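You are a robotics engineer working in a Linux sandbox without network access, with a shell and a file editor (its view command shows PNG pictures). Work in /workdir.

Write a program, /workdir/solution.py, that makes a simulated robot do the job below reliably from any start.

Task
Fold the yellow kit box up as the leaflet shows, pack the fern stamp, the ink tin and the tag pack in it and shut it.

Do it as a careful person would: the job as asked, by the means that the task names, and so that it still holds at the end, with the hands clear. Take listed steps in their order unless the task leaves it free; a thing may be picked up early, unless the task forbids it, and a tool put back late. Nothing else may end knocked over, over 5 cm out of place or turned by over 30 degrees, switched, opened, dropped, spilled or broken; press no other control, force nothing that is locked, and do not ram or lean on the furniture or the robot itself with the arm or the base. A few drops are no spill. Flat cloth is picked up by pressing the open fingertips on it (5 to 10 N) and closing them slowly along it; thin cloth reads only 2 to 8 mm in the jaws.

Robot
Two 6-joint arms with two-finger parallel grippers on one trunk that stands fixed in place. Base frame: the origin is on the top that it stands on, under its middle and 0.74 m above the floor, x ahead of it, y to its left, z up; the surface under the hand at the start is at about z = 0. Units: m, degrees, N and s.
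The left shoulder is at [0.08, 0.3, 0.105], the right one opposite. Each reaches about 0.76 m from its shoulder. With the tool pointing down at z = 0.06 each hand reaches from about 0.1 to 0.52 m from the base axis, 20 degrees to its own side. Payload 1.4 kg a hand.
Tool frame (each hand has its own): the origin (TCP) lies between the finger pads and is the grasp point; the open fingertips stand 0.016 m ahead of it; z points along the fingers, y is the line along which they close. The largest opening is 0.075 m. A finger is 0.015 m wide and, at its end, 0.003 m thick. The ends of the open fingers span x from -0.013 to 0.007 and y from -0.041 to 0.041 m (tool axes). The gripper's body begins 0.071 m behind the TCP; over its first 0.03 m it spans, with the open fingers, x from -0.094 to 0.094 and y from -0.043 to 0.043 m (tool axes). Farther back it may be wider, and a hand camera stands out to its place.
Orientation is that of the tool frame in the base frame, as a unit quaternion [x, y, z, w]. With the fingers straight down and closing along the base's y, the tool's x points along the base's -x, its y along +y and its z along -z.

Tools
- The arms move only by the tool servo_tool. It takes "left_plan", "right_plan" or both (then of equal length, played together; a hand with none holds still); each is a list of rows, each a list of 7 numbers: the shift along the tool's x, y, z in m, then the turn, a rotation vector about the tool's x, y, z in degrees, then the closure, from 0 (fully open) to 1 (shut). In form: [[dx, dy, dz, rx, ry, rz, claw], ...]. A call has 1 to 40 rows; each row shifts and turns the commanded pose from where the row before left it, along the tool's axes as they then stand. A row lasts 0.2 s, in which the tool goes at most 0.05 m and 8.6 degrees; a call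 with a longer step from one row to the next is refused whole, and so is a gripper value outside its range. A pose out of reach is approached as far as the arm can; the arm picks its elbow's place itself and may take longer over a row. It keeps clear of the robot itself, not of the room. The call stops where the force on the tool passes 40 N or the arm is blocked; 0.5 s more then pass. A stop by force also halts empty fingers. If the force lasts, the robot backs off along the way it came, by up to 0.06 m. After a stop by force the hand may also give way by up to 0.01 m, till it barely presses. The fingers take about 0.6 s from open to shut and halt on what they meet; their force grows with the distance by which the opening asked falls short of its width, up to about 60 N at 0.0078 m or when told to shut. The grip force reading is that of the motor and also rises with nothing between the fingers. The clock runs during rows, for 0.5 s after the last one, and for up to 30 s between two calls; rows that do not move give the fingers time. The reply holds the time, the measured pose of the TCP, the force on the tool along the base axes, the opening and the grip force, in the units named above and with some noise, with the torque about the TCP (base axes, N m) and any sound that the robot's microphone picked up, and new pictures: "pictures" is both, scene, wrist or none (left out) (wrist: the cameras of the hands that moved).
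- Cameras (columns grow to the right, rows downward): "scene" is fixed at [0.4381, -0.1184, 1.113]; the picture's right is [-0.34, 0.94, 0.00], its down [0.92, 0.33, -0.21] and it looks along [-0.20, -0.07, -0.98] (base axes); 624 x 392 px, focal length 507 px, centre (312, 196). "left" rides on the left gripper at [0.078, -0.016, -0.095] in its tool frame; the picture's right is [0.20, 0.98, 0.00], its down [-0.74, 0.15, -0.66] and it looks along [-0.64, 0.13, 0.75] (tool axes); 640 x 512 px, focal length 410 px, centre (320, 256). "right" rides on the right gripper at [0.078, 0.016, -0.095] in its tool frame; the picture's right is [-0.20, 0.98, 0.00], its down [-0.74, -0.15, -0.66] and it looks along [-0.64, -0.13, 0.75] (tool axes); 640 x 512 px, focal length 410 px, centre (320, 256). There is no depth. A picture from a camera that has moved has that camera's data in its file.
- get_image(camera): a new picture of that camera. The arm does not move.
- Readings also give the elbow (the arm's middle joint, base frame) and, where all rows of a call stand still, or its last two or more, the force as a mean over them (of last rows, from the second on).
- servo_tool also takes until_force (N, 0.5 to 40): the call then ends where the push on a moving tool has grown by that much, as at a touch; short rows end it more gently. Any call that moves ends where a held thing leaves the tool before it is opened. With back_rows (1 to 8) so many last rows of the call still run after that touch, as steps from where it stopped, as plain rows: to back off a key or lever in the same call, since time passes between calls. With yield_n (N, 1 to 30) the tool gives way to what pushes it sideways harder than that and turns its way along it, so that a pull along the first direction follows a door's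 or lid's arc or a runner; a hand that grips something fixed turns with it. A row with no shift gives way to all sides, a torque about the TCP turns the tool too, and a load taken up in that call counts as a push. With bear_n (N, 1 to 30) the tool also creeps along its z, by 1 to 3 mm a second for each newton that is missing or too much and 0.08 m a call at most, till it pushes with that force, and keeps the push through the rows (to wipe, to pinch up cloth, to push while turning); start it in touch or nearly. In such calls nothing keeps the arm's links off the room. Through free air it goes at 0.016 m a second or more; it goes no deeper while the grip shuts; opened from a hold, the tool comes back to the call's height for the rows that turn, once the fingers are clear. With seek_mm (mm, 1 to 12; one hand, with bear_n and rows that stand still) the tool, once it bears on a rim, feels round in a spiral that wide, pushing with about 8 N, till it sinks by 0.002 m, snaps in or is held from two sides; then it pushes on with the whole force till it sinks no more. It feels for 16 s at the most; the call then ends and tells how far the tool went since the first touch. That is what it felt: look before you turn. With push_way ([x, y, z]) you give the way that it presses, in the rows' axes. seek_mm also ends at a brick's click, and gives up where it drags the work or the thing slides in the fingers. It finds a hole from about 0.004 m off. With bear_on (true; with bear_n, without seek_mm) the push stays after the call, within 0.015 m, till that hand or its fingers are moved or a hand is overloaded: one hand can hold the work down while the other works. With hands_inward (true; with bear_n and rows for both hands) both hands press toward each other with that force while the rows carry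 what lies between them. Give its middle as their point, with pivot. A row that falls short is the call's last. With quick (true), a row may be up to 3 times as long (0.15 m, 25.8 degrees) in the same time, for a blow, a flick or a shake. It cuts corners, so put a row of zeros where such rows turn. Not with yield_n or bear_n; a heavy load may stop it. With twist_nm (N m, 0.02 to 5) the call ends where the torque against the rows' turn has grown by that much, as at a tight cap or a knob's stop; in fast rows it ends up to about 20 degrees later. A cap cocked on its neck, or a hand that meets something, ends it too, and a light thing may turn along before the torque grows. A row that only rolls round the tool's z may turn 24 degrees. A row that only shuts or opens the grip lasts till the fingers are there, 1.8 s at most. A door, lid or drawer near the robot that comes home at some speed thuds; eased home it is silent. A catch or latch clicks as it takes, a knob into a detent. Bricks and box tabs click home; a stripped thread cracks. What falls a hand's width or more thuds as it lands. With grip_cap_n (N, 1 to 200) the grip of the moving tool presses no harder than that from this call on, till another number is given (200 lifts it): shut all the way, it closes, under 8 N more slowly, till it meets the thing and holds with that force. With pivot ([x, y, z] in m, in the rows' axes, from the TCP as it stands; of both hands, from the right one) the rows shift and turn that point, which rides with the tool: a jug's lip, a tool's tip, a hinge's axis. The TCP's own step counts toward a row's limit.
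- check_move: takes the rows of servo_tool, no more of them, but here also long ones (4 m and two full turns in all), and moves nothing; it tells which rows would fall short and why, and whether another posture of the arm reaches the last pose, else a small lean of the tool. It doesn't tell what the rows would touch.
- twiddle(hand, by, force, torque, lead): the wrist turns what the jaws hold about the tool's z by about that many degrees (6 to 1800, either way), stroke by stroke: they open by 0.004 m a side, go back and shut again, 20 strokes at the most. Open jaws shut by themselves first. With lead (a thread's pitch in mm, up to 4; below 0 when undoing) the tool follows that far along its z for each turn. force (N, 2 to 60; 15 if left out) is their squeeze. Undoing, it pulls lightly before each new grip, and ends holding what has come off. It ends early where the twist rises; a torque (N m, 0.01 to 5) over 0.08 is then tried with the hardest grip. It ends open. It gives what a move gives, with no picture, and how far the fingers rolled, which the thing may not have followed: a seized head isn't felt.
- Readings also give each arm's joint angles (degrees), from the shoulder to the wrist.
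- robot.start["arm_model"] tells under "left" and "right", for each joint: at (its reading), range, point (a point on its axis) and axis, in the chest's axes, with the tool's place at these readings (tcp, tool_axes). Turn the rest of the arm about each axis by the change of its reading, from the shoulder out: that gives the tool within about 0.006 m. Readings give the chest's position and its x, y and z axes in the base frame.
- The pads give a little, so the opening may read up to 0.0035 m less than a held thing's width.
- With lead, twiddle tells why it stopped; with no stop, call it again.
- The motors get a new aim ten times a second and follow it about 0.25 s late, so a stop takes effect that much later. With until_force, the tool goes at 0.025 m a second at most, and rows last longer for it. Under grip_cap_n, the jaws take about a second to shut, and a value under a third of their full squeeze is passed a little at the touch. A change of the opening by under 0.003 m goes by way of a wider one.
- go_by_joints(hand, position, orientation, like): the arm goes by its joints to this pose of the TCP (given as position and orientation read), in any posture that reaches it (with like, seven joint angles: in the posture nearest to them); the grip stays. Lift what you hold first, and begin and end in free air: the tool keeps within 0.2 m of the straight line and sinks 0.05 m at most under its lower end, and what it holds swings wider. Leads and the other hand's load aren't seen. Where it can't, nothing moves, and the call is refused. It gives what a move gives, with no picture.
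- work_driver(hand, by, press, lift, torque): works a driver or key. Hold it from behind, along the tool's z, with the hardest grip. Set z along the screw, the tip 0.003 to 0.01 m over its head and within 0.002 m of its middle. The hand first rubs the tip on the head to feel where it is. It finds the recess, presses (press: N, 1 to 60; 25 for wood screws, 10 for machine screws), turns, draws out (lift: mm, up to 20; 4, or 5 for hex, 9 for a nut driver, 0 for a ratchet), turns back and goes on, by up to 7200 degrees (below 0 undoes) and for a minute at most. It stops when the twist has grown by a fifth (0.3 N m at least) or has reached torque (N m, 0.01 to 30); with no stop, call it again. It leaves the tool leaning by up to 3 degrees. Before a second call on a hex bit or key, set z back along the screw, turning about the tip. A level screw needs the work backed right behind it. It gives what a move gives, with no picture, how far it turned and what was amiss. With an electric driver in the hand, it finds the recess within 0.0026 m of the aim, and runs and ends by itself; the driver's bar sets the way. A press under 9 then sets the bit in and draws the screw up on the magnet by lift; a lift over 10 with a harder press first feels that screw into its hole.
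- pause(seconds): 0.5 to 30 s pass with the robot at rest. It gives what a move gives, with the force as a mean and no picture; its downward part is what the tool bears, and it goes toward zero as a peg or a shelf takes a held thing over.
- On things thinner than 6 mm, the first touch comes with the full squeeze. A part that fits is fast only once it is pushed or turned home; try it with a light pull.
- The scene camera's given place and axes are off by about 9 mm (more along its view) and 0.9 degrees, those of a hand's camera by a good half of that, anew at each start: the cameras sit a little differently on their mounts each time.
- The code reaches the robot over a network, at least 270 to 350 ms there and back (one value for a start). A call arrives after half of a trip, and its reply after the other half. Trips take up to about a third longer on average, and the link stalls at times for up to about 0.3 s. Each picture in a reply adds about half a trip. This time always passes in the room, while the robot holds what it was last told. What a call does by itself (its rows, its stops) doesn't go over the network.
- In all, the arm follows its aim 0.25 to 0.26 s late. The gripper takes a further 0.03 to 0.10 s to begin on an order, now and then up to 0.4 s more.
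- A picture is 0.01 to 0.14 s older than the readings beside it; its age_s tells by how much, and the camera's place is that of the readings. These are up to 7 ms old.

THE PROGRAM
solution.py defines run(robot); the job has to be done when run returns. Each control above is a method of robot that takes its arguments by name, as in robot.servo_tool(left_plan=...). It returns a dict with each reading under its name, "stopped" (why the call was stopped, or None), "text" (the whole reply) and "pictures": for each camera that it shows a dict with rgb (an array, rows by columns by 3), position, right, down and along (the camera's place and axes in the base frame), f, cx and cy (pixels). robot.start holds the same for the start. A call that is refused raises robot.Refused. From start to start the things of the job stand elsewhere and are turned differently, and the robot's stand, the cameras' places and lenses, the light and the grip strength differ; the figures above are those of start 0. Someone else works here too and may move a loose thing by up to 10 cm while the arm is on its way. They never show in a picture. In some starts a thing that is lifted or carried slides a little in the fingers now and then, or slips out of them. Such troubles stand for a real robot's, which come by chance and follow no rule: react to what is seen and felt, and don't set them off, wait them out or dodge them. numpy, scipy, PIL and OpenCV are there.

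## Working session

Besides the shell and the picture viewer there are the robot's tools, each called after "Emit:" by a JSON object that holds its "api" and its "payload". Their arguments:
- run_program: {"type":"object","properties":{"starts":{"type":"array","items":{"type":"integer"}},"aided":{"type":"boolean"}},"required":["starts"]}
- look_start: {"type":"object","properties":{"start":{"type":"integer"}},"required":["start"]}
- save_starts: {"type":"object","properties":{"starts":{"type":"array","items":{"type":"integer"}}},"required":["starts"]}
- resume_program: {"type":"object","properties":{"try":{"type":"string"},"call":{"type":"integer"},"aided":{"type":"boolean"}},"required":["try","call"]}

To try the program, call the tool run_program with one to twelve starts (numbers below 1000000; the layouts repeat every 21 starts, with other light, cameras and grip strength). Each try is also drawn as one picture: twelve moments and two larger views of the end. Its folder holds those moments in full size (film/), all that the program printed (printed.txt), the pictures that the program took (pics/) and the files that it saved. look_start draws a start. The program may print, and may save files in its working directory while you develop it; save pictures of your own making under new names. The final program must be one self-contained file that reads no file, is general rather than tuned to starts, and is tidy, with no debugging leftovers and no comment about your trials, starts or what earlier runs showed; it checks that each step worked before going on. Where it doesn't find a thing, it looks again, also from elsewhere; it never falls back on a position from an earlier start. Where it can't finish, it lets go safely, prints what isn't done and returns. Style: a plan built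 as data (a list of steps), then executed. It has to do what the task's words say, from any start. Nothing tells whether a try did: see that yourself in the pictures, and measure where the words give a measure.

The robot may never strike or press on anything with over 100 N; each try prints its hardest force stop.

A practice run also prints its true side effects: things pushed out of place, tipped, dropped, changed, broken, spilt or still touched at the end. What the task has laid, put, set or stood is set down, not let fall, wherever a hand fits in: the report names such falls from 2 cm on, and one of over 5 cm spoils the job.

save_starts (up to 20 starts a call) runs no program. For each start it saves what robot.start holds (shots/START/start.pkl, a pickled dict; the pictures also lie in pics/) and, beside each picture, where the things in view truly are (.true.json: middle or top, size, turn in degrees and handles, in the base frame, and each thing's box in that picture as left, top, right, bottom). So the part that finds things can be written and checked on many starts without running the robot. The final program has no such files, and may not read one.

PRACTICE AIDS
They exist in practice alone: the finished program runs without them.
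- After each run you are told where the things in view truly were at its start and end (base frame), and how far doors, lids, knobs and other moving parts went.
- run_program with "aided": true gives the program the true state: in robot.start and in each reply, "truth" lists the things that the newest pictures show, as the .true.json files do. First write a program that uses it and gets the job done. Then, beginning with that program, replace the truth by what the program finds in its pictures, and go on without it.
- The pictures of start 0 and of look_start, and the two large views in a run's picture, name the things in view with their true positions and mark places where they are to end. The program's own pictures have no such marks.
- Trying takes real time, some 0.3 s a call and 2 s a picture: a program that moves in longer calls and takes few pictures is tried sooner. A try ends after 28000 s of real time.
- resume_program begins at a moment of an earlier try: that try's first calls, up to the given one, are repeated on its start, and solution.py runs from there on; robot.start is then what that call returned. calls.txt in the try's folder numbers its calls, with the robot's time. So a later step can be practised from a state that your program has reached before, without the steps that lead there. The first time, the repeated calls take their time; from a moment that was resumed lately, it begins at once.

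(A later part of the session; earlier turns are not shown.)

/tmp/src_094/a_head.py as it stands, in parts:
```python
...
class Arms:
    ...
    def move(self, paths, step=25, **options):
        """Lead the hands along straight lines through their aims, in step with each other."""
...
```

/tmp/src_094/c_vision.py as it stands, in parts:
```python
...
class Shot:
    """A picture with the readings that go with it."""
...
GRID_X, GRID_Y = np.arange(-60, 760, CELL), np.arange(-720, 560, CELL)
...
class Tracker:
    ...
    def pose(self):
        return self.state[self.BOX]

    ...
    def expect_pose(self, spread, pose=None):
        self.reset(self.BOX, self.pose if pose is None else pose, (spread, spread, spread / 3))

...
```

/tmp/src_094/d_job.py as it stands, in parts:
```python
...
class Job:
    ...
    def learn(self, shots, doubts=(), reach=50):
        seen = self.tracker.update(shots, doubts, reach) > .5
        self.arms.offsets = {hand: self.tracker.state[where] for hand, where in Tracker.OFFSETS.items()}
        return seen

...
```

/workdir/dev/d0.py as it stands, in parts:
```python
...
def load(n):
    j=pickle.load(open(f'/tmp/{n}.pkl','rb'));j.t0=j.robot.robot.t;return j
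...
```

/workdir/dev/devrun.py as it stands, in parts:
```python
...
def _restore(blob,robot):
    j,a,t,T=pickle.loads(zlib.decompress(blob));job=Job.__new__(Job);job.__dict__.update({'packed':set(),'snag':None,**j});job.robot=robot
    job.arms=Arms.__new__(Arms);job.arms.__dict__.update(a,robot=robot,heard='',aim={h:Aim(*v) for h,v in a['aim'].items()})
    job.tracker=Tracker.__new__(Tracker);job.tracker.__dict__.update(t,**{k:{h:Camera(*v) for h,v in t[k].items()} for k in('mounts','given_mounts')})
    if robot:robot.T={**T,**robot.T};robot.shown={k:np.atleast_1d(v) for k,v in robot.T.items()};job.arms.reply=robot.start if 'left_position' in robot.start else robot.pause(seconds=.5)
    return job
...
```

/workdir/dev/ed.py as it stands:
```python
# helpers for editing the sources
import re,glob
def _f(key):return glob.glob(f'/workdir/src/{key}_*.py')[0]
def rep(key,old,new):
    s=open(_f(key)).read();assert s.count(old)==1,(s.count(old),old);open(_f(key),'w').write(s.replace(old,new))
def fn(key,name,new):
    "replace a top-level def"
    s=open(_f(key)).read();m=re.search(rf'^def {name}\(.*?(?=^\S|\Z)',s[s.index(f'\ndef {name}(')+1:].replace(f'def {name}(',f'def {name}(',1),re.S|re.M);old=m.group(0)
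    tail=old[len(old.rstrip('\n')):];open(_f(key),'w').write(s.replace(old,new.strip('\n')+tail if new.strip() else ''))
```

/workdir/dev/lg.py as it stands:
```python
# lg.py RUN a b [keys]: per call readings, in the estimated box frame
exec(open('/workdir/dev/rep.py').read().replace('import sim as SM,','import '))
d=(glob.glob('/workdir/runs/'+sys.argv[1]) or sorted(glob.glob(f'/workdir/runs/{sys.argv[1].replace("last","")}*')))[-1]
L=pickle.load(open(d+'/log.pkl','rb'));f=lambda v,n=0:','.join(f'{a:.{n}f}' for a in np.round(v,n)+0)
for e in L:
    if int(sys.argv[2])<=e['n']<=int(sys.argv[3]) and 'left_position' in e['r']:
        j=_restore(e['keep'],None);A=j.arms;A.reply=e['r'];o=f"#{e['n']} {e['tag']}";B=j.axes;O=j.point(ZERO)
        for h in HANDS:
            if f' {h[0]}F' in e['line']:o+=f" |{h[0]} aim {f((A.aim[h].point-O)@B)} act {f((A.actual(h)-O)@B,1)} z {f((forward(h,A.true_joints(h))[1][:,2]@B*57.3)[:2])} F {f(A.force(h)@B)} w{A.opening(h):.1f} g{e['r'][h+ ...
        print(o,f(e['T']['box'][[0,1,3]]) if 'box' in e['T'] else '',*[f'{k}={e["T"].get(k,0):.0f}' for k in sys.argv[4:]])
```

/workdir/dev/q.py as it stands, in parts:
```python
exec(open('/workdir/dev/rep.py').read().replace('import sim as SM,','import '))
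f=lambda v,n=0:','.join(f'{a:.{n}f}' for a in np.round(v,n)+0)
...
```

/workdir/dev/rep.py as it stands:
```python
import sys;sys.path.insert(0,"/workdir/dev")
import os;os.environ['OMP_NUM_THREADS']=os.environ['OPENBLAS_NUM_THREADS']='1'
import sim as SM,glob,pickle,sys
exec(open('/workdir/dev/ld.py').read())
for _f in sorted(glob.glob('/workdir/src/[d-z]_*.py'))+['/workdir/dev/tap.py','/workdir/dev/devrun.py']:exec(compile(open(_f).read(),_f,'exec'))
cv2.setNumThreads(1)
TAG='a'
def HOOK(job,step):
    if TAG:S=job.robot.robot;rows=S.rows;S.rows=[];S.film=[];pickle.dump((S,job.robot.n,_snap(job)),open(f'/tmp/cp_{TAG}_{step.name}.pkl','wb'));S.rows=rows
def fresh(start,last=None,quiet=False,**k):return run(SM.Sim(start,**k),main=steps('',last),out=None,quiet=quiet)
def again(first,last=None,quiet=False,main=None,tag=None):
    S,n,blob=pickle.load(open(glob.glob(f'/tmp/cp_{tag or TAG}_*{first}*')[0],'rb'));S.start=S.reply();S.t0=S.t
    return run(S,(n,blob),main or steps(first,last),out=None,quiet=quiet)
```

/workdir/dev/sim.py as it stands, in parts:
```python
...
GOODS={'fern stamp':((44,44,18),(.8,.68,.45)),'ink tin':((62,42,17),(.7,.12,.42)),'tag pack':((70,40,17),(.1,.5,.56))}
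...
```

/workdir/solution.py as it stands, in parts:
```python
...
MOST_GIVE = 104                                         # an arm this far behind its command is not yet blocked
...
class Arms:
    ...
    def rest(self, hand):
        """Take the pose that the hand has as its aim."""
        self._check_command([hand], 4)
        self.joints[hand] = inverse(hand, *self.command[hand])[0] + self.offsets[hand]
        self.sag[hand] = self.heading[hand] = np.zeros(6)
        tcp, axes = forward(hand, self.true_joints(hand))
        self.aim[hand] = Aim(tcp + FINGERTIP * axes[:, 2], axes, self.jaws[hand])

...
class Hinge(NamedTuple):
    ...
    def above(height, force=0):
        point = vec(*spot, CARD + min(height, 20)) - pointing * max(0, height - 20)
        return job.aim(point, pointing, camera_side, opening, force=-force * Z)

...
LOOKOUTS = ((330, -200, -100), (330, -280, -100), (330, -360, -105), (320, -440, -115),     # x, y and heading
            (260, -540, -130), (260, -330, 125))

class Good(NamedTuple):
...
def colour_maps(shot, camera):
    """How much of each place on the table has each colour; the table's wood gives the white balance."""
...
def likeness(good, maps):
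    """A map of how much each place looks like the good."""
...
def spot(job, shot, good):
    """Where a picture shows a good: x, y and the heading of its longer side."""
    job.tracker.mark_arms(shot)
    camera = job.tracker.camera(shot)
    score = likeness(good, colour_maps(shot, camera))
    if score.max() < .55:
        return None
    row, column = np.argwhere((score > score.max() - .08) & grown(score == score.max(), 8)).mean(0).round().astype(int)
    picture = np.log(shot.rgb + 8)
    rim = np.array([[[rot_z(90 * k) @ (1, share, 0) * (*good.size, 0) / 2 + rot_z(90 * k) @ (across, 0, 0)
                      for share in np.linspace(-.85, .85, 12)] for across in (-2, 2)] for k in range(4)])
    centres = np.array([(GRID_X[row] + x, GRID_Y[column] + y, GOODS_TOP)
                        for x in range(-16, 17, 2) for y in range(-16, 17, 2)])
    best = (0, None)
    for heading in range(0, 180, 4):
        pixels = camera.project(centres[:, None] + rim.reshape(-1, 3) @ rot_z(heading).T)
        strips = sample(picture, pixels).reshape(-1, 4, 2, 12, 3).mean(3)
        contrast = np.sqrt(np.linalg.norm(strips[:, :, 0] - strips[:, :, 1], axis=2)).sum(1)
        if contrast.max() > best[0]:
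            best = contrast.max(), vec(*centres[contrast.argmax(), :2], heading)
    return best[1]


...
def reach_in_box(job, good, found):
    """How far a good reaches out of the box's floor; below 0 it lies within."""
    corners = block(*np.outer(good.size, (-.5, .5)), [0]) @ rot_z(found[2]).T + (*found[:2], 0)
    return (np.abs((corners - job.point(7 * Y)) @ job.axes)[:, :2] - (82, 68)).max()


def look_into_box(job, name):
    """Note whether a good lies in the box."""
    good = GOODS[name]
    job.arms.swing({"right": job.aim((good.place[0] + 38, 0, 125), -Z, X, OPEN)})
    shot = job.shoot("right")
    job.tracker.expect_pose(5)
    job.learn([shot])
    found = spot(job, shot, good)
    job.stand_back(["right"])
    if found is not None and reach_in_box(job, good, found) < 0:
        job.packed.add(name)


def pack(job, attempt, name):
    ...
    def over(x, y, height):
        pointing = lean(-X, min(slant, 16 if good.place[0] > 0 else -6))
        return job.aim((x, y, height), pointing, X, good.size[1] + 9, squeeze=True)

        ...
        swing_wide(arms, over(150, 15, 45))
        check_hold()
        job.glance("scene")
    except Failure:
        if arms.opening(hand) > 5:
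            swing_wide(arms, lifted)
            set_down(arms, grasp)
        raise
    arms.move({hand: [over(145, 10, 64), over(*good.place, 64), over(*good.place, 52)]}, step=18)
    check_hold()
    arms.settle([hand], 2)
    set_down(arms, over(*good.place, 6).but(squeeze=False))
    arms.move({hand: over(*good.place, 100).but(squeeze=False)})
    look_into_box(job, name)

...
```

```bash
cd /workdir && cat dev/e19.py; cat dev/b.py | head -50; grep -n "truth" dev/*.py | grep -v "^dev/e[0-9]" | head
```

```text
LIMIT=80
_tug=tug
def tug(job,on):
    r=_tug(job,on);print('tug',on,'parted',r);return r
# b.py [-r RUN CALL] [first [last]] | [-x exp.py]
import sys,pickle,glob
a=sys.argv[1:];src=''.join(open(f).read() for f in sorted(glob.glob('/workdir/src/*.py')))
if a[:1]!=['final']:
    src+=''.join(open('/workdir/dev/'+f).read() for f in('tap.py','devrun.py'))
    if a[:1]==['-r']:
        e=[e for e in pickle.load(open(sorted(glob.glob(f'/workdir/runs/{a[1]}*'))[0]+'/log.pkl','rb')) if e['n']==int(a[2])][0];src+=f"RESUME=({e['n']},{e['keep']!r})\n";a=a[3:]
    src+=open('/workdir/dev/'+a[1]).read() if a[:1]==['-x'] else f"MAIN=steps(*{a!r})\n"
open('/workdir/solution.py','w').write(src);compile(src,'s','exec')
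dev/c1.py:8:    if type(g.robot).__name__=='Mock':g.robot.setbox(np.array([*to,0])-Rz(turn)@B@c,yawof(B)+turn);g.truth()
dev/lib0.py:90:        known={'stopped','text','t','truth','pictures','chest position','chest axes'}
dev/lib0.py:97:        if 'truth' in r:
dev/lib0.py:98:            t=s.truth()
dev/lib0.py:102:    def truth(s):
dev/lib0.py:104:        for t in sorted(s.r['truth'],key=lambda t:t['name']):
dev/lib0.py:125:    t=[t for t in r['truth'] if t['name']=='yellow kit box'][0]
dev/lib1.py:108:        known={'stopped','text','t','truth','pictures','chest position','chest axes'}
dev/lib1.py:115:        print(o,r['stopped'] or '',ex or '',s.truth() if 'truth' in r else '')
dev/lib1.py:117:    def truth(s):
```

```bash
cd /workdir && python3 - <<'E'
exec(open('dev/ed.py').read())
rep('g','''    score = likeness(good, colour_maps(shot, camera))
    if score.max() < .55:
''','''    score = likeness(good, colour_maps(shot, camera))
    in_box = np.hypot(GRID_X[:, None] - job.tracker.pose[0], GRID_Y - job.tracker.pose[1]) < 70
    score[in_box] = np.sqrt(np.maximum(score[in_box], 0)) * 1.2     # the card tints a good, but hides no look-alike
    if score.max() < .55:
''')
rep('g','''            (260, -540, -130), (260, -330, 125))''','''            (260, -540, -130), (260, -330, 125), (310, -110, -100), (310, -20, -100))''')
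rep('g','''    arms.move({hand: [over(145, 10, 64), over(*good.place, 64), over(*good.place, 52)]}, step=18)
''','''    arms.move({hand: [over(150, 15, 75)] * 2 + [over(*good.place, 75), over(*good.place, 52)]}, step=18)
''')
E
cat > /tmp/g7.py <<'E'
exec(open('/workdir/dev/rep.py').read().replace('import sim as SM,','import '))
R=pickle.load(open('/tmp/goods.pkl','rb'))
from multiprocessing import Pool
def one(r):
    j=_restore(r['keep'],None);s=Shot(r['cam'],r['pic'],r['last'])
    import io,contextlib
    with contextlib.redirect_stdout(io.StringIO()):
        j.tracker.expect_pose(5);j.learn([s])
    n=next(x for x in GOODS if x not in r['packed']);g=GOODS[n];f=spot(j,s,g)
    return f"{r['d'][:3]}_{r['d'][9:]}:{n[0]}:{'-' if f is None else round(reach_in_box(j,g,f))}"
with Pool(2) as p:print(*p.map(one,[r for r in R if r['tag']=='look_into_box']))
E
python3 dev/b.py -x e19.py; time python3 /tmp/g7.py | grep -v see1
```

```text
085_11:f:-25 085_11:i:-15 085_11:t:-11 085_13:f:-23 085_13:i:-16 085_13:t:-12 085_15:f:-25 085_15:i:-8 085_15:t:- 085_15:t:- 085_16:f:-23 085_16:i:-13 085_16:t:-18 085_17:f:-23 085_17:i:-13 085_17:t:-14 085_18:f:-27 085_18:i:-16 085_18:t:-4 085_20:f:- 085_20:f:-23 085_20:i:-16 085_20:t:-5 085_7:f:-26 085_7:i:-15 085_7:t:- 085_7:t:- 092_21:f:-25 092_21:i:-13 092_21:t:-5 092_22:f:-23 092_22:i:-13 092_22:t:-15 092_23:f:- 092_23:f:- 092_23:f:- 092_23:f:-20 092_24:f:-25 092_24:i:- 092_24:i:-21 092_24:t:-12 092_25:f:-27 092_25:i:-13 092_25:t:-7 092_27:f:-20 092_27:i:-15 092_27:t:-9 092_28:f:-25 092_28:i:-17 092_28:t:-9 092_33:f:-27 092_33:i:-19 092_33:t:-2 092_35:f:-22 092_35:i:-19 092_35:t:-12 092_40:f:-20 092_40:i:-18 092_40:t:-9 094_28:f:- 094_28:f:- 094_28:f:- 094_28:f:- 094_31:f:-24 094_31:i:-15 094_31:t:-12 094_32:f:-18 094_32:f:-19 094_32:f:-17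 094_32:f:-19 094_34:f:-26 094_34:i:-17 094_34:t:-10 094_35:f:-22 094_35:i:- 094_35:i:-27 094_35:t:-12 094_37:f:-26 094_37:i:-14 094_37:t:-17
real	0m12.672s
user	0m22.596s
sys	0m1.266s
```

```bash
cd /workdir && python3 - <<'E'
exec(open('dev/ed.py').read())
rep('g','reach_in_box(job, good, found) < 0:','reach_in_box(job, good, found) < 4:')
E
echo "TRIES=7" >> dev/e19.py; cat dev/tap.py dev/devrun.py | cut -c1-220; python3 dev/b.py -x e19.py
```

```text
import sys,pickle,inspect,time
_T0=time.time()
class Tap:
    "logs every call"
    def __init__(s,robot,n=0):
        s.robot=robot;s.start=robot.start;s.Refused=robot.Refused;s.n=n;s.log=[];s.T={};s.shown={};s.quiet=False;s.lastc={};s.keep=s.fresh=None;s.truth(s.start)
    def truth(s,r):
        o=''
        for t in sorted(r.get('truth',[]),key=lambda t:t['name']):
            n=t['name']
            if 'now' in t and 'yellow' in n:k=''.join(w[0] for w in n.split()[3:]).upper();v=np.array([t['now']]);s.T[k]=t['now']
            elif n in('yellow kit box','fern stamp','ink tin','tag pack','goods board','yellow t-shirt'):k=n.split()[-1];v=s.T[k]=np.array([*np.array(t['centre'])*1000,t.get('yaw',0),t.get('tilt',0)])
            else:continue
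            if k not in s.shown:s.shown[k]=v if len(v)>1 else v*0
            if np.abs(s.shown[k]-v).max()>(1.4 if len(v)>1 or abs(v[0])>3 or k[-1]=='E' else .6):o+=f" {k}={','.join(f'{a:.0f}' for a in v.round()+0)}";s.shown[k]=v
        return o
    def __getattr__(s,name):
        if name.startswith('__') or name=='robot':raise AttributeError(name)
        def call(**k):
            if time.time()-_T0>60*globals().get('LIMIT',65):raise RuntimeError('real time limit')
            st=[f for f in inspect.stack(0)[1:] if f.function not in('_call','_play','move','swing','wait','<module>','<listcomp>','shoot','<dictcomp>')];tag=st[0].function
            if s.log and s.keep and s.log[-1]['tag']!='x' and s.fresh:s.log[-1]['keep']=s.fresh
            s.fresh=None;r=getattr(s.robot,name)(**k);s.n+=1;o=f"#{s.n} {tag} t{r.get('t',0):.0f}"
            for h in('left','right'):
                if h+'_plan' in k and name!='check_move':o+=f" {h[0]}F{','.join(f'{a:.0f}' for a in np.round(r[h+'_contact_force'])+0)} w{r[h+'_width']*1000:.0f}"
            tr=s.truth(r);c={a:round(v) for a,v in r.get('contacts',{}).items() if any(p in a for p in('root','body','motor','rod','cam','wrist','fore','upper','mast','mount','shirt')) and a!='shirt-table'}
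            c,s.lastc={a:v for a,v in c.items() if v>s.lastc.get(a,0)*1.5+1},c
            snd=[l for l in r.get('text','').split('\n') if any(w in l.lower() for w in('sound','click','thud','heard'))]
            if not s.quiet and (tr or c or snd or r.get('stopped')):print(o,tr,c or '',r.get('stopped') or '',*snd)
            s.log.append(dict(n=s.n,tag=tag,r=r,T=dict(s.T),line=o,keep=s.keep and s.keep()));return r
        return call

import traceback,zlib
def _short(n):return {'flap':'LF','left wing':'LLW','right wing':'RLW'}.get(n) or ''.join(w[0] for w in n.split()).upper()
def _snap(job):
    cp=lambda o,*skip:{k:v for k,v in o.__dict__.items() if k not in skip}
    a=cp(job.arms,'robot','reply','heard');a['aim']={h:tuple(v) for h,v in a['aim'].items()};t=cp(job.tracker)
    for k in('mounts','given_mounts'):t[k]={h:tuple(v) for h,v in t[k].items()}
    return zlib.compress(pickle.dumps((cp(job,'robot','arms','tracker'),a,t,job.robot.T)))
def _restore(blob,robot):
    j,a,t,T=pickle.loads(zlib.decompress(blob));job=Job.__new__(Job);job.__dict__.update({'packed':set(),'snag':None,**j});job.robot=robot
    job.arms=Arms.__new__(Arms);job.arms.__dict__.update(a,robot=robot,heard='',aim={h:Aim(*v) for h,v in a['aim'].items()})
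    job.tracker=Tracker.__new__(Tracker);job.tracker.__dict__.update(t,**{k:{h:Camera(*v) for h,v in t[k].items()} for k in('mounts','given_mounts')})
    if robot:robot.T={**T,**robot.T};robot.shown={k:np.atleast_1d(v) for k,v in robot.T.items()};job.arms.reply=robot.start if 'left_position' in robot.start else robot.pause(seconds=.5)
    return job
_final_run=run;_learn=Job.learn;_update=Tracker.update;_carry=carry_out
def run(robot,resume=None,main=None,out='out.txt',quiet=False):
    resume=resume or globals().get('RESUME');main=main or globals().get('MAIN');so=sys.stdout
    if out:sys.stdout=open(out,'w')
    tap=Tap(robot,resume[0] if resume else 0);tap.quiet=quiet;job=_restore(resume[1],tap) if resume else Job(tap);tap.keep=lambda:_snap(job);fits=[]
    def update(s,shots,doubts=(),reach=50):
        f0=s.folds;sd=dict(zip(FOLDS,np.diag(s.cov)[s.ANGLES]**.5));fits.append(dict(n=tap.n,k=len(shots),keep=_snap(job),doubts=doubts,reach=reach))
        sh=_update(s,shots,doubts,reach);T=dict(tap.T);o=''
        if 'IW' in T and 'WT' in T:T['IW']=T['IW']+T['WT']
        e=wrap(s.pose-T['box'][[0,1,3]]) if 'box' in T else s.pose
        for n,v in s.folds.items():
            t=T.get(_short(n))
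            if sd[n]>3 or (t is not None and abs(t-v)>4):o+=f" {_short(n)}~{v:.0f}"+(f"({t:.0f})" if t is not None and abs(t-v)>2 else '')
        if o or sh<.7 or ('box' in T and np.abs(e).max()>3) or ('box' not in T and len(shots)>2):print(f"   @{tap.n} see{len(shots)} {sh:.2f} {e[0]:.1f},{e[1]:.1f},{e[2]:.1f}{o}")
        return sh
    Tracker.update=update
    def learn(s,*a,**k):r=_learn(s,*a,**k);tap.fresh=_snap(job);return r
    Job.learn=learn
    def carry(job,step):
        if tap.log:tap.log[-1]['keep']=_snap(job)
        if 'HOOK' in globals():HOOK(job,step)
        print(f'== @{tap.n} {step.name} [{(time.time()-_T0)/60:.0f}m]');return _carry(job,step._replace(tries=min(step.tries,globals().get('TRIES',5))))
    globals()['carry_out']=carry
    try:(main or steps())(job)
    except Exception:print(traceback.format_exc()[-700:])
    finally:
        if tap.log:tap.log[-1]['keep']=_snap(job)
        print(f'== @{tap.n} end t={job.arms.reply["t"]}')
        if out:pickle.dump(tap.log,open('log.pkl','wb'));pickle.dump(fits,open('fits.pkl','wb'));sys.stdout.close();sys.stdout=so
    return job
def steps(first='',last=None):
    def main(job):
        a=[first in s.name for s in PLAN].index(True)
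        for s in PLAN[a:]:
            if not carry_out(job,s):print('NOT DONE',s.name);return False
            if last and last in s.name:break
        return True
    return main
def P(job,label,hand,*keys):
    T=job.robot.T;b=T['box'];B=rot_z(b[3]);O=vec(b[0],b[1],0);A=job.arms;f=lambda v,d=1:','.join(f'{a:.{d}f}' for a in v)
    print(f"#{job.robot.n} t{A.reply['t']:.0f} {label} act {f((A.actual(hand)-O)@B)} lag {f((A.aim[hand].point-A.actual(hand))@B,0)} z {f((forward(hand,A.true_joints(hand))[1][:,2]@B*57.3)[:2],0)} F {f(A.force(hand)@B,0)
def stepwise(job,*K,hands=('right',),skip=('hold_down','settle','rub_up','lift_edge')):
    A=job.arms
    def move(s,paths,step=25,**o):
        h=list(paths)[0]
        if len(paths)>1 or h not in hands or inspect.stack(0)[1].function in skip:return _move(s,paths,step,**o)
        p=paths[h];p=[p] if isinstance(p,Aim) else p;q=job.robot.quiet;job.robot.quiet=True;i=0
        while i<len(p):
            n=1
            while i+n<len(p) and p[i+n] is p[i]:n+=1
            try:_move(s,{h:p[i:i+n]},step,**o)
            finally:P(job,'',h,*K);print(*[l+'\n' for l in s.reply['text'].split('\n') if any(w in l.lower() for w in('sound','click','heard'))],end='')
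            i+=n
        job.robot.quiet=q
    Arms.move=move
_move=Arms.move
def stepwise2(job,*K,pics=()):
    def move(s,paths,step=25,**o):
        if len(paths)<2 or inspect.stack(0)[1].function=='settle':return _move(s,paths,step,**o)
        job.robot.quiet=True;f=lambda v:','.join(f'{a:.0f}' for a in v)
        L=paths['left'];same=lambda i:i+1<len(L) and np.allclose(L[i].point,L[i+1].point) and np.allclose(L[i].force,L[i+1].force);i0=0
        for i in range(len(L)):
            if same(i):continue
            _move(s,{h:p[i0:i+1] for h,p in paths.items()},step,**o);i0=i+1
            for c in pics:job.shoot(c)
            T=job.robot.T;b=T['box'];B=rot_z(b[3]);O=vec(b[0],b[1],0)+job.gauge;o_=''
            for h in HANDS:
                a=(s.actual(h)-O)@B;l=(a-on_lid(T['BW'],T['L'],0,0))@rot_x(T['BW']+T['L']);o_+=f" |{f(a)} r,d {f(l[1:])} lag {f((s.aim[h].point-s.actual(h))@B)}"
            print(f"#{job.robot.n}{o_} box {f(b[[0,1,3]])}",*[f'{k}={T.get(k,0):.0f}' for k in K])
        job.robot.quiet=False
    job.gauge=vec(*(job.tracker.pose[:2]-job.robot.T['box'][:2]),0);Arms.move=move
```

```bash
cd /workdir && ./t 094_start32 "right side up" "turn the box" | cut -c1-200 | head -30; grep -n "def hold_down" -A32 src/e_fold.py; grep -n "def hold_from_afar" -A22 src/e_fold.py
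```

```text
== @21 fold the right side up [1m]
   @24 see1 0.93 6.8,-5.4,-1.0
#26 hold_down lF0,0,0 w0   stopped in row 7 (left hand): the arm was blocked (hand on something outside); the commanded pose is now the measured one
fold the right side up: stopped in row 7 (left hand): the arm was blocked (hand on something outside); the commanded pose is now the measured one
   @37 see3 0.92 9.7,-3.4,-1.2
   @40 see1 0.94 7.7,-6.6,-1.3
#44 hold_down lF0,0,1 w0   stopped in row 7 (left hand): the arm was blocked (hand on something outside); the commanded pose is now the measured one
fold the right side up: stopped in row 7 (left hand): the arm was blocked (hand on something outside); the commanded pose is now the measured one
   @55 see3 0.92 10.3,-3.4,-1.1
   @58 see1 0.94 7.6,-6.9,-1.3
   @63 see1 0.92 9.1,-4.0,-1.3
#65 rub_up rF8,-3,-1 w0
#66 lift_edge rF-1,0,-1 w0
#67 rub_up rF8,-4,0 w0
#70 lift_edge
#71 lift_edge rF-1,0,0 w0
   @72 see1 0.94 9.3,-4.4,-1.6 RS~20
#74 fold rF4,0,-1 w0
#75 fold rF5,-1,-2 w0
#76 fold rF2,-3,1 w0
#77 fold rF8,-3,17 w0
#78 fold
#79 fold rF-1,0,-1 w0
   @86 see3 0.95 10.6,-4.4,-1.4 RS~93 RFE~-39 RBE~-39
== @86 free the flap from the cloth [5m]
== @86 turn the box to face the robot [5m]
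100:def hold_down(job, hand, spot, pointing, camera_side, opening, press=16):
101-    """Pin the base to the table; gives the way by which the hand is to leave."""
102-    def above(height, force=0):
103-        point = vec(*spot, CARD + min(height, 20)) - pointing * max(0, height - 20)
104-        return job.aim(point, pointing, camera_side, opening, force=-force * Z)
105-
106-    job.arms.swing({hand: above(90)})
107-    job.glance(hand)
108-    job.arms.move({hand: above(12)})
109-    job.arms.settle([hand], 2.5)
110-    give = np.linalg.norm(forward(hand, above(0, press).joints(hand))[0] - above(0).tcp)
111-    job.arms.move({hand: [above(4), above(-2), above(0, press * min(1, MOST_GIVE / give))]})
112-    return {hand: [above(0), above(20), above(90)]}
113-
114-
115-def hold_from_afar(job, hand):
116-    """Pin the base with a hand that leans toward its shoulder, clear of the other arm."""
117-    spot = vec(-34, 48, 0)
118-    home = job.axes.T @ (arm_base(hand) - job.point(spot)) * (1, 1, 0)
119-    slant = np.interp(np.linalg.norm(home), (300, 460), (15, 43))
120-    return hold_down(job, hand, spot[:2], lean(home - 200 * X * (slant < 25), slant), rot_z(-20) @ home, 0, 22)
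121-
122-
123-def hold_from_side(job, hand, y=0):
124-    out = SIGN[hand] * X
125-    return hold_down(job, hand, (26 * SIGN[hand], y), lean(out, 27), .2 * out - Y, 0, 22)
126-
127-
128-def fold_side(job, attempt, side, hold):
129-    helper, name, out = OTHER[side], side + " side", SIGN[side] * X
130-    hinge = Hinge(job, side, (name,), SIDE_X * out, out, SIDE_DEPTH, -Y)
131-    job.arms.swing({side: hinge.at(0, 15, below=-75)})
132-    away = hold(job, helper)
115:def hold_from_afar(job, hand):
116-    """Pin the base with a hand that leans toward its shoulder, clear of the other arm."""
117-    spot = vec(-34, 48, 0)
118-    home = job.axes.T @ (arm_base(hand) - job.point(spot)) * (1, 1, 0)
119-    slant = np.interp(np.linalg.norm(home), (300, 460), (15, 43))
120-    return hold_down(job, hand, spot[:2], lean(home - 200 * X * (slant < 25), slant), rot_z(-20) @ home, 0, 22)
121-
122-
123-def hold_from_side(job, hand, y=0):
124-    out = SIGN[hand] * X
125-    return hold_down(job, hand, (26 * SIGN[hand], y), lean(out, 27), .2 * out - Y, 0, 22)
126-
127-
128-def fold_side(job, attempt, side, hold):
129-    helper, name, out = OTHER[side], side + " side", SIGN[side] * X
130-    hinge = Hinge(job, side, (name,), SIDE_X * out, out, SIDE_DEPTH, -Y)
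131-    job.arms.swing({side: hinge.at(0, 15, below=-75)})
132-    away = hold(job, helper)
133-    again = attempt * (job.folds[name] > 60)
134-    hinge.fold(156 + 3 * again, 16.5 + 1.5 * again)
135-    job.arms.move(away)
136-    job.stand_back([helper])
137-    ears = side + " front ear", side + " back ear"      # the pressing spreads them
```

```bash
cd /workdir && python3 dev/lg.py 094_start32 22 27 | cut -c1-200;  python3 dev/lg.py 094_start32 41 45 | cut -c1-200; python3 dev/lg.py 094_start32 58 62 | cut -c1-200; sed -n '/^class Arms/,$p' src/a_head.py
```

```text
#22 fold_side |r aim 150,0,75 act 148.9,-2.2,75.4 z 0,0 F 1,-1,0 w0.0 g46 251,-191,-23
#23 hold_down |l aim -69,80,74 act -69.8,80.6,73.9 z 29,-26 F 0,1,0 w0.0 g46 251,-191,-23
#25 hold_down |l aim -34,48,15 act -36.4,47.8,14.8 z 29,-26 F -1,0,1 w0.0 g46 251,-191,-23
#26 hold_down |l aim -34,48,3 act -30.3,45.5,8.5 z 30,-27 F 0,0,0 w0.0 g46 251,-192,-23
#27 let_go |r aim 148,0,75 act 148.5,0.1,75.4 z 0,0 F 1,0,0 w0.0 g46 251,-192,-23
#41 hold_down |l aim -34,48,15 act -40.7,51.5,8.0 z 28,-25 F 0,1,0 w0.0 g46 251,-192,-23
#42 settle |l aim -34,48,15 act -31.8,44.8,15.6 z 29,-27 F 0,-1,-1 w0.0 g46 251,-192,-23
#43 settle |l aim -34,48,15 act -31.9,47.5,13.6 z 29,-26 F 1,0,0 w0.0 g46 251,-192,-23
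#44 hold_down |l aim -34,48,3 act -29.9,47.3,9.3 z 30,-27 F 0,0,1 w0.0 g46 252,-192,-23
#45 let_go |r aim 151,4,76 act 150.8,4.1,76.1 z 0,0 F 0,0,0 w0.0 g46 252,-192,-23
#59 hold_down |l aim -34,48,15 act -36.9,48.2,14.5 z 29,-26 F -1,1,0 w0.0 g46 252,-192,-23
#60 settle |l aim -34,48,15 act -34.1,46.2,15.6 z 29,-27 F 0,0,0 w0.0 g46 252,-192,-23
#61 hold_down |l aim -34,48,3 act -32.7,49.5,2.1 z 29,-26 F -2,1,18 w0.0 g46 252,-192,-23
#62 lift_edge |r aim 145,0,70 act 141.2,1.3,69.0 z 0,0 F 1,0,0 w0.0 g46 252,-192,-23
class Arms:
    """Moves the hands, making up for joint offsets, sag and friction."""

    def __init__(self, robot):
        self.robot = robot
        self.reply = robot.start
        self.offsets = {hand: np.zeros(6) for hand in HANDS}    # true minus read angles
        self.jaws = {hand: OPEN for hand in HANDS}
        self.command = {hand: read_pose(self.reply, hand) for hand in HANDS}
        self.aim, self.joints, self.sag, self.heading = {}, {}, {}, {}
        self.heard = ""
        for hand in HANDS:
            self.rest(hand)

    def true_joints(self, hand):
        return read_joints(self.reply, hand) + self.offsets[hand]

    def opening(self, hand):
        return self.reply[hand + "_width"] * 1000

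    def force(self, hand):
        return np.array(self.reply[hand + "_contact_force"])

    def actual(self, hand):
        """Where the point that was last aimed has got to."""
        tcp, axes = forward(hand, self.true_joints(hand))
        return tcp + axes @ self.aim[hand].offset

    def rest(self, hand):
        """Take the pose that the hand has as its aim."""
        self._check_command([hand], 4)
        self.joints[hand] = inverse(hand, *self.command[hand])[0] + self.offsets[hand]
        self.sag[hand] = self.heading[hand] = np.zeros(6)
        tcp, axes = forward(hand, self.true_joints(hand))
        self.aim[hand] = Aim(tcp + FINGERTIP * axes[:, 2], axes, self.jaws[hand])

    def move(self, paths, step=25, **options):
        """Lead the hands along straight lines through their aims, in step with each other."""
        paths = {hand: [path] if isinstance(path, Aim) else path for hand, path in paths.items()}
        rows = {hand: [] for hand in paths}
        last = {hand: self.aim[hand] for hand in paths}
        for i in range(max(map(len, paths.values()))):
            goals = {hand: path[min(i, len(path) - 1)] for hand, path in paths.items()}
            count = max(max(self._row_count(hand, last[hand].joints(hand), goal.joints(hand), step),
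                            int(abs(goal.opening - last[hand].opening) * 2 / step))
                        for hand, goal in goals.items())
            for hand, goal in goals.items():
                for k in range(1, count + 1):
                    aim = last[hand].toward(goal, k / count)
                    rows[hand].append((aim.joints(hand, self.offsets[hand]), 0 if aim.squeeze else aim.opening))
            last = goals
        self._play(rows, last, options)

    def swing(self, goals):
        """Take the hands through free air to their aims by turning the joints evenly."""
        ends = {hand: goal.joints(hand, self.offsets[hand]) for hand, goal in goals.items()}
        count = 1
        while True:
            ways = {hand: np.linspace(self.joints[hand], end, count + 1) for hand, end in ends.items()}
            if all(self._row_count(hand, a, b, 35) == 1
                   for hand, way in ways.items() for a, b in zip(way, way[1:])):
                break
            count += 1 + count // 6
        self._play({hand: [(q, 0 if goal.squeeze else goal.opening) for q in ways[hand][1:]]
                    for hand, goal in goals.items()}, goals, {})
        self._check_command(goals, 2.8)

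    def settle(self, hands, within=1.5):
        """In free air, work off what the hands lack to their aims."""
        for _ in range(3):
            off = [h for h in hands if np.linalg.norm(self.actual(h) - self.aim[h].point) > within]
            if not off:
                return
            for hand in off:
                asked = inverse(hand, *self.command[hand])[0] - JOINT_FRICTION * self.heading[hand]
                self.sag[hand] = np.clip(asked - read_joints(self.reply, hand), -2.5, 2.5)
            self.move({hand: self.aim[hand] for hand in off})

    def fits(self, hand, aim):
        """Whether the robot's own body leaves the hand room at an aim."""
        tcp, axes = self.command[hand]
        row = [*(axes.T @ (aim.tcp - tcp) / 1000).tolist(), *rotvec_of(axes.T @ aim.axes).tolist(), 0.]
        return "no clear posture" not in self.robot.check_move(**{hand + "_plan": [row]})["text"]

    def wait(self, seconds):
        self._receive(self.robot.pause(seconds=seconds))

    @staticmethod
    def _row_count(hand, start, end, step):
        (p, a), (q, b) = forward(hand, start), forward(hand, end)
        return int(max(np.linalg.norm(q - p) / step, np.linalg.norm(rotvec_of(a.T @ b)) / min(7, step / 2))) + 1

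    def _row(self, hand, q, jaws):
        self.heading[hand] = np.clip(self.heading[hand] + (q - self.joints[hand]) / .25, -1, 1)
        self.joints[hand] = q
        q = q - self.offsets[hand] + self.sag[hand] + JOINT_FRICTION * self.heading[hand]
        goal, goal_axes = forward(hand, np.clip(q, JOINT_RANGE[:, 0] + .5, JOINT_RANGE[:, 1] - .5))
        tcp, axes = self.command[hand]
        shift, twist = axes.T @ (goal - tcp), rotvec_of(axes.T @ goal_axes)
        scale = 1 / max(1, np.linalg.norm(shift) / 49, np.linalg.norm(twist) / 8.5)
        self.command[hand] = tcp + axes @ shift * scale, axes @ turn(twist * scale)
        if abs(jaws - self.jaws[hand]) > 3.2 or jaws in (0, OPEN):   # smaller changes open the jaws first
            self.jaws[hand] = jaws
        return [*(shift * scale / 1000).tolist(), *(twist * scale).tolist(),
                float(np.clip(1 - self.jaws[hand] / OPEN, 0, 1))]

    def _play(self, rows, goals, options):
        self.aim.update(goals)
        self._check_command(rows, 7)
        while count := len(next(iter(rows.values()))):
            played = self._call({hand: way[:40] for hand, way in rows.items()}, options)
            if stop := self.reply["stopped"]:
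                self.command = {hand: read_pose(self.reply, hand) for hand in HANDS}
                slipped = re.search(r"row (\d+).*left the tool", stop)
                if not slipped:
                    raise Failure(stop)
                played = min(int(slipped[1]), max(1, count - 3))
                for hand in HANDS:      # card that gives way in the jaws halts both arms
                    rows.setdefault(hand, [(self.joints[hand], self.jaws[hand])] * count)
            rows = {hand: way[played:] for hand, way in rows.items()}

    def _call(self, rows, options):
        """Play the rows up to the first that falls short; gives how many were played."""
        plans, commands = {}, {hand: [self.command[hand]] for hand in rows}
        for hand, way in rows.items():
            for row in way:
                plans.setdefault(hand + "_plan", []).append(self._row(hand, *row))
                commands[hand].append(self.command[hand])
        self._receive(self.robot.servo_tool(**plans, **options))
        short = re.search(r"(\w+) hand out of reach.*row (\d+).*short by ([\d.]+) m and ([\d.]+)", self.reply["text"])
        if not short:
            return 40
        hand, played, lack = short[1], int(short[2]), float(short[3]) * 1000
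        self.command.update({hand: commands[hand][played] for hand in rows})
        before, asked = (Aim(tcp + FINGERTIP * axes[:, 2], axes) for tcp, axes in commands[hand][played - 1:played + 1])
        reached = asked.toward(before, min(1, lack / max(1, np.linalg.norm(asked.tcp - before.tcp))))
        self.command[hand] = reached.tcp, reached.axes
        if lack > 10 or float(short[4]) > 5:
            raise Failure(f"the {hand} arm cannot go where it should")
        return played

    def _receive(self, reply):
        self.reply = reply
        self.heard += reply["text"]

    def _check_command(self, hands, within):
        """The robot gives up a command that it cannot follow; an unloaded hand shows what took its place."""
        for hand in hands:
            q = read_joints(self.reply, hand)
            if np.linalg.norm(self.force(hand)) < 4 and np.abs(inverse(hand, *self.command[hand])[0] - q).max() > within:
                self.command[hand] = forward(hand, q + JOINT_FRICTION * self.heading[hand])
                self.sag[hand] = np.zeros(6)
```

```bash
cd /workdir && python3 - <<'E'
exec(open('dev/ed.py').read())
rep('e','''    job.arms.move({hand: [above(4), above(-2), above(0, press * min(1, MOST_GIVE / give))]})
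''','''    press *= min(1, MOST_GIVE / give)
    try:
        job.arms.move({hand: [above(4), above(-2), above(0, press)]})
    except Failure:     # an outstretched arm may yield so far that it counts as blocked
        job.arms.rest(hand)
        job.arms.move({hand: [above(4), above(-2), above(0, .82 * press)]})
''')
E
grep -n "MOST_GIVE =" src/*.py; cat dev/e19.py; python3 dev/b.py -x e19.py; grep -c "over(150, 15, 75)" solution.py; rm -rf /tmp/src_095; cp -r src /tmp/src_095
```

```text
src/a_head.py:94:MOST_GIVE = 104                                         # an arm this far behind its command is not yet blocked
LIMIT=80
_tug=tug
def tug(job,on):
    r=_tug(job,on);print('tug',on,'parted',r);return r
TRIES=7
1
```

Emit:
{"api": "run_program", "payload": {"starts": [41,42,43,44,45,46,47,48,49,50,51,52], "aided": false}}

```text
start 41: the program ran to its end; ended at 1170 s after 568 calls; force stops 0; side effects: none; picture: runs/095_start41/film.png
truly, at the start (base frame, m): yellow kit box middle [0.318, -0.191, 0.002], turned 4.0 degrees; fern stamp middle [0.339, -0.431, 0.015], turned 95.0 degrees; yellow kit box inside top [0.318, -0.19, 0.003], turned 4.0 degrees; ink tin middle [0.251, -0.438, 0.015], turned 95.0 degrees; tag pack middle [0.163, -0.446, 0.015], turned 95.0 degrees; orange t-shirt middle [0.275, -0.594, 0.032], its own corners (two of the hem, then the upper outer ends) [[0.243, -0.572, 0.001], [0.243, -0.592, 0.003], [0.291, -0.684, 0.001], [0.211, -0.532, 0.006]], the middle of its top edge [0.386, -0.56, 0.004], 21% lying open; folded teal t-shirt middle [0.025, -0.625, 0.031], turned 91.0 degrees; yellow t-shirt middle [0.25, 0.234, 0.032], its own corners (two of the hem, then the upper outer ends) [[0.282, 0.212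, 0.001], [0.282, 0.232, 0.003], [0.234, 0.324, 0.001], [0.314, 0.172, 0.006]], the middle of its top edge [0.139, 0.2, 0.004], 21% lying open; goods board middle [0.251, -0.438, 0.003], turned 95.0 degrees; baren knob middle [0.155, -0.78, 0.017], turned -90.0 degrees; yellow kit box lid flap middle [0.3, 0.095, 0.002], turned to 0.0 degrees (shut 90.0, open 0.0); yellow kit box left front ear middle [0.215, -0.301, 0.002], turned to -0.0 degrees (shut 90.0, open 0.0); yellow kit box inner wall middle [0.328, -0.346, 0.002], turned to 0.0 degrees (shut 90.0, open 0.0); yellow kit box right lid wing middle [0.405, 0.014, 0.002], turned to 0.0 degrees (shut 90.0, open 0.0); yellow kit box wall top middle [0.326, -0.319, 0.002], turned to -0.0 degrees (shut 90.0, open 0.0); yellow kit box lid middle [0.306, 0.005, 0.002], turned to 0.0 degrees (shut 90.0, open 0.0)
truly, at the end (base frame, m): yellow kit box middle [0.287, -0.061, 0.002], turned -90.0 degrees; yellow kit box inside top [0.288, -0.061, 0.003], turned -90.0 degrees; yellow t-shirt middle [0.25, 0.234, 0.032], its own corners (two of the hem, then the upper outer ends) [[0.282, 0.212, 0.001], [0.282, 0.232, 0.003], [0.234, 0.324, 0.001], [0.314, 0.172, 0.006]], the middle of its top edge [0.139, 0.2, 0.004], 21% lying open; yellow kit box wall top middle [0.213, -0.062, 0.05], turned to 90.1 degrees (shut 90.0, open 0.0); yellow kit box right side middle [0.287, -0.147, 0.026], turned to 90.2 degrees (shut 90.0, open 0.0); yellow kit box right lid wing middle [0.29, -0.144, 0.027], turned to 87.8 degrees (shut 90.0, open 0.0); yellow kit box left side middle [0.286, 0.026, 0.026], turned to 89.5 degrees (shut 90.0, open 0.0); yellow kit box front wall middle [0.21, -0.062, 0.026], turned to 89.4 degrees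 (shut 90.0, open 0.0); yellow kit box left lid wing middle [0.288, 0.022, 0.027], turned to 87.8 degrees (shut 90.0, open 0.0); yellow kit box inner wall middle [0.217, -0.061, 0.026], turned to 89.1 degrees (shut 90.0, open 0.0); yellow kit box left front ear middle [0.213, -0.004, 0.026], turned to 89.6 degrees (shut 90.0, open 0.0); yellow kit box lid middle [0.291, -0.061, 0.046], turned to 92.5 degrees (shut 90.0, open 0.0); yellow kit box back wall middle [0.363, -0.06, 0.026], turned to 90.4 degrees (shut 90.0, open 0.0); goods board middle [0.252, -0.438, 0.003], turned 95.0 degrees; orange t-shirt middle [0.275, -0.594, 0.032], its own corners (two of the hem, then the upper outer ends) [[0.243, -0.572, 0.001], [0.243, -0.592, 0.003], [0.291, -0.684, 0.001], [0.211, -0.532, 0.006]], the middle of its top edge [0.386, -0.56, 0.004], 21% lying open
truly, parts that move: yellow kit box lid flap turns from 90 (shut) to 0 (open) degrees: 0 at the start, 0 to 169.9 on the way, 100.4 at the end; yellow kit box left front ear turns from 90 (shut) to 0 (open) degrees: -0 at the start, -45.1 to 156.9 on the way, 89.6 at the end; yellow kit box inner wall turns from 90 (shut) to 0 (open) degrees: 0 at the start, -0.4 to 111.4 on the way, 89.1 at the end; yellow kit box right lid wing turns from 90 (shut) to 0 (open) degrees: 0 at the start, 0 to 107.5 on the way, 87.8 at the end; yellow kit box wall top turns from 90 (shut) to 0 (open) degrees: -0 at the start, -0 to 103.1 on the way, 90.1 at the end; yellow kit box lid turns from 90 (shut) to 0 (open) degrees: 0 at the start, -1.6 to 92.5 on the way, 92.5 at the end; yellow kit box left side turns from 90 (shut) to 0 (open) degrees: 0 at the start, 0 to 151.2 on the way, 89.5 at the end; yellow kit box back wall turns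 from 90 (shut) to 0 (open) degrees: -0 at the start, -1.3 to 90.5 on the way, 90.4 at the end

start 42: the program ran to its end; ended at 1282 s after 607 calls; force stops 0; side effects: none; picture: runs/095_start42/film.png
truly, at the start (base frame, m): yellow kit box middle [0.222, -0.215, 0.002], turned 14.0 degrees; fern stamp middle [0.366, -0.485, 0.015], turned 89.0 degrees; yellow kit box inside top [0.222, -0.214, 0.003], turned 14.0 degrees; ink tin middle [0.278, -0.484, 0.015], turned 89.0 degrees; tag pack middle [0.19, -0.483, 0.015], turned 89.0 degrees; orange t-shirt middle [0.325, -0.644, 0.032], its own corners (two of the hem, then the upper outer ends) [[0.293, -0.622, 0.001], [0.293, -0.642, 0.003], [0.341, -0.734, 0.001], [0.261, -0.582, 0.006]], the middle of its top edge [0.436, -0.61, 0.004], 21% lying open; folded teal t-shirt middle [0.075, -0.675, 0.031], turned 91.0 degrees; yellow t-shirt middle [0.3, 0.184, 0.032], its own corners (two of the hem, then the upper outer ends) [[0.332, 0.162, 0.001], [0.332, 0.182, 0.003], [0.284, 0.274, 0.001], [0.364, 0.122, 0.006]], the middle of its top edge [0.189, 0.15, 0.004], 21% lying open; folded teal t-shirt middle [0.065, -0.679, 0.01], turned 89.0 degrees; goods board middle [0.278, -0.484, 0.003], turned 89.0 degrees; baren knob middle [0.205, -0.83, 0.017], turned -90.0 degrees; yellow kit box inner wall middle [0.261, -0.366, 0.002], turned to 0.0 degrees (shut 90.0, open 0.0); yellow kit box left front ear middle [0.141, -0.342, 0.002], turned to -0.0 degrees (shut 90.0, open 0.0); yellow kit box wall top middle [0.254, -0.339, 0.002], turned to -0.0 degrees (shut 90.0, open 0.0); yellow kit box front wall middle [0.247, -0.313, 0.002], turned to -0.0 degrees (shut 90.0, open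 0.0); baren cover middle [0.175, -0.935, 0.011], turned 90.0 degrees
truly, at the end (base frame, m): yellow kit box middle [0.308, -0.058, 0.002], turned -92.0 degrees; yellow kit box inside top [0.31, -0.058, 0.003], turned -92.0 degrees; yellow t-shirt middle [0.3, 0.184, 0.032], its own corners (two of the hem, then the upper outer ends) [[0.332, 0.162, 0.001], [0.332, 0.182, 0.003], [0.284, 0.274, 0.001], [0.364, 0.122, 0.006]], the middle of its top edge [0.189, 0.15, 0.004], 21% lying open; yellow kit box right side middle [0.306, -0.144, 0.026], turned to 90.6 degrees (shut 90.0, open 0.0); yellow kit box right lid wing middle [0.309, -0.14, 0.028], turned to 87.9 degrees (shut 90.0, open 0.0); yellow kit box wall top middle [0.235, -0.056, 0.05], turned to 88.6 degrees (shut 90.0, open 0.0); yellow kit box left side middle [0.311, 0.029, 0.026], turned to 89.5 degrees (shut 90.0, open 0.0); yellow kit box left lid wing middle [0.313, 0.025, 0.028], turned to 87.8 degrees (shut 90.0, open 0.0); yellow kit box front wall middle [0.231, -0.055, 0.026], turned to 89.4 degrees (shut 90.0, open 0.0); yellow kit box inner wall middle [0.239, -0.056, 0.026], turned to 90.5 degrees (shut 90.0, open 0.0); yellow kit box left front ear middle [0.236, 0.002, 0.026], turned to 89.6 degrees (shut 90.0, open 0.0); yellow kit box lid middle [0.313, -0.058, 0.046], turned to 92.3 degrees (shut 90.0, open 0.0); yellow kit box back wall middle [0.385, -0.06, 0.026], turned to 90.3 degrees (shut 90.0, open 0.0); goods board middle [0.278, -0.484, 0.003], turned 89.0 degrees; box leaflet middle [-0.159, 0.057, 0.133], turned 89.0 degrees
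truly, parts that move: yellow kit box inner wall turns from 90 (shut) to 0 (open) degrees: 0 at the start, -0.2 to 113 on the way, 90.5 at the end; yellow kit box left front ear turns from 90 (shut) to 0 (open) degrees: -0 at the start, -38.4 to 139.3 on the way, 89.6 at the end; yellow kit box wall top turns from 90 (shut) to 0 (open) degrees: -0 at the start, -0 to 103.3 on the way, 88.6 at the end; yellow kit box front wall turns from 90 (shut) to 0 (open) degrees: -0 at the start, -0.1 to 90.5 on the way, 89.4 at the end; yellow kit box lid flap turns from 90 (shut) to 0 (open) degrees: 0 at the start, 0 to 156.5 on the way, 91.5 at the end; yellow kit box back wall turns from 90 (shut) to 0 (open) degrees: -0 at the start, -2.2 to 90.6 on the way, 90.3 at the end; yellow kit box left back ear turns from 90 (shut) to 0 (open) degrees: 0 at the start, -38.3 to 157.9 on the way, 91.6 at the end; yellow kit box left side turns from 90 (shut) to 0 (open) degrees: 0 at the start, 0 to 149.4 on the way, 89.5 at the end

start 43: the program ran to its end; ended at 1281 s after 611 calls; force stops 0; side effects: none; picture: runs/095_start43/film.png
truly, at the start (base frame, m): yellow kit box middle [0.241, -0.12, 0.002], turned -1.0 degrees; fern stamp middle [0.327, -0.405, 0.015], turned 101.0 degrees; yellow kit box inside top [0.241, -0.118, 0.003], turned -1.0 degrees; ink tin middle [0.24, -0.422, 0.015], turned 101.0 degrees; tag pack middle [0.154, -0.438, 0.015], turned 101.0 degrees; orange t-shirt middle [0.275, -0.594, 0.032], its own corners (two of the hem, then the upper outer ends) [[0.243, -0.572, 0.001], [0.243, -0.592, 0.003], [0.291, -0.684, 0.001], [0.211, -0.532, 0.006]], the middle of its top edge [0.386, -0.56, 0.004], 21% lying open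; folded teal t-shirt middle [0.025, -0.625, 0.031], turned 91.0 degrees; yellow t-shirt middle [0.25, 0.234, 0.032], its own corners (two of the hem, then the upper outer ends) [[0.282, 0.212, 0.001], [0.282, 0.232, 0.003], [0.234, 0.324, 0.001], [0.314, 0.173, 0.007]], the middle of its top edge [0.139, 0.2, 0.004], 21% lying open; folded teal t-shirt middle [0.015, -0.629, 0.01], turned 89.0 degrees; goods board middle [0.24, -0.422, 0.003], turned 101.0 degrees; yellow kit box lid flap middle [0.246, 0.167, 0.004], turned to 0.0 degrees (shut 90.0, open 0.0); yellow kit box right lid wing middle [0.345, 0.078, 0.003], turned to -0.0 degrees (shut 90.0, open 0.0); baren knob middle [0.155, -0.78, 0.017], turned -90.0 degrees; yellow kit box lid middle [0.244, 0.076, 0.003], turned to 0.4 degrees (shut 90.0, open 0.0); yellow kit box inner wall middle [0.239, -0.275, 0.002], turned to 0.0 degrees (shut 90.0, open 0.0); yellow kit box wall top middle [0.239, -0.248, 0.002], turned to 0.0 degrees (shut 90.0, open 0.0)
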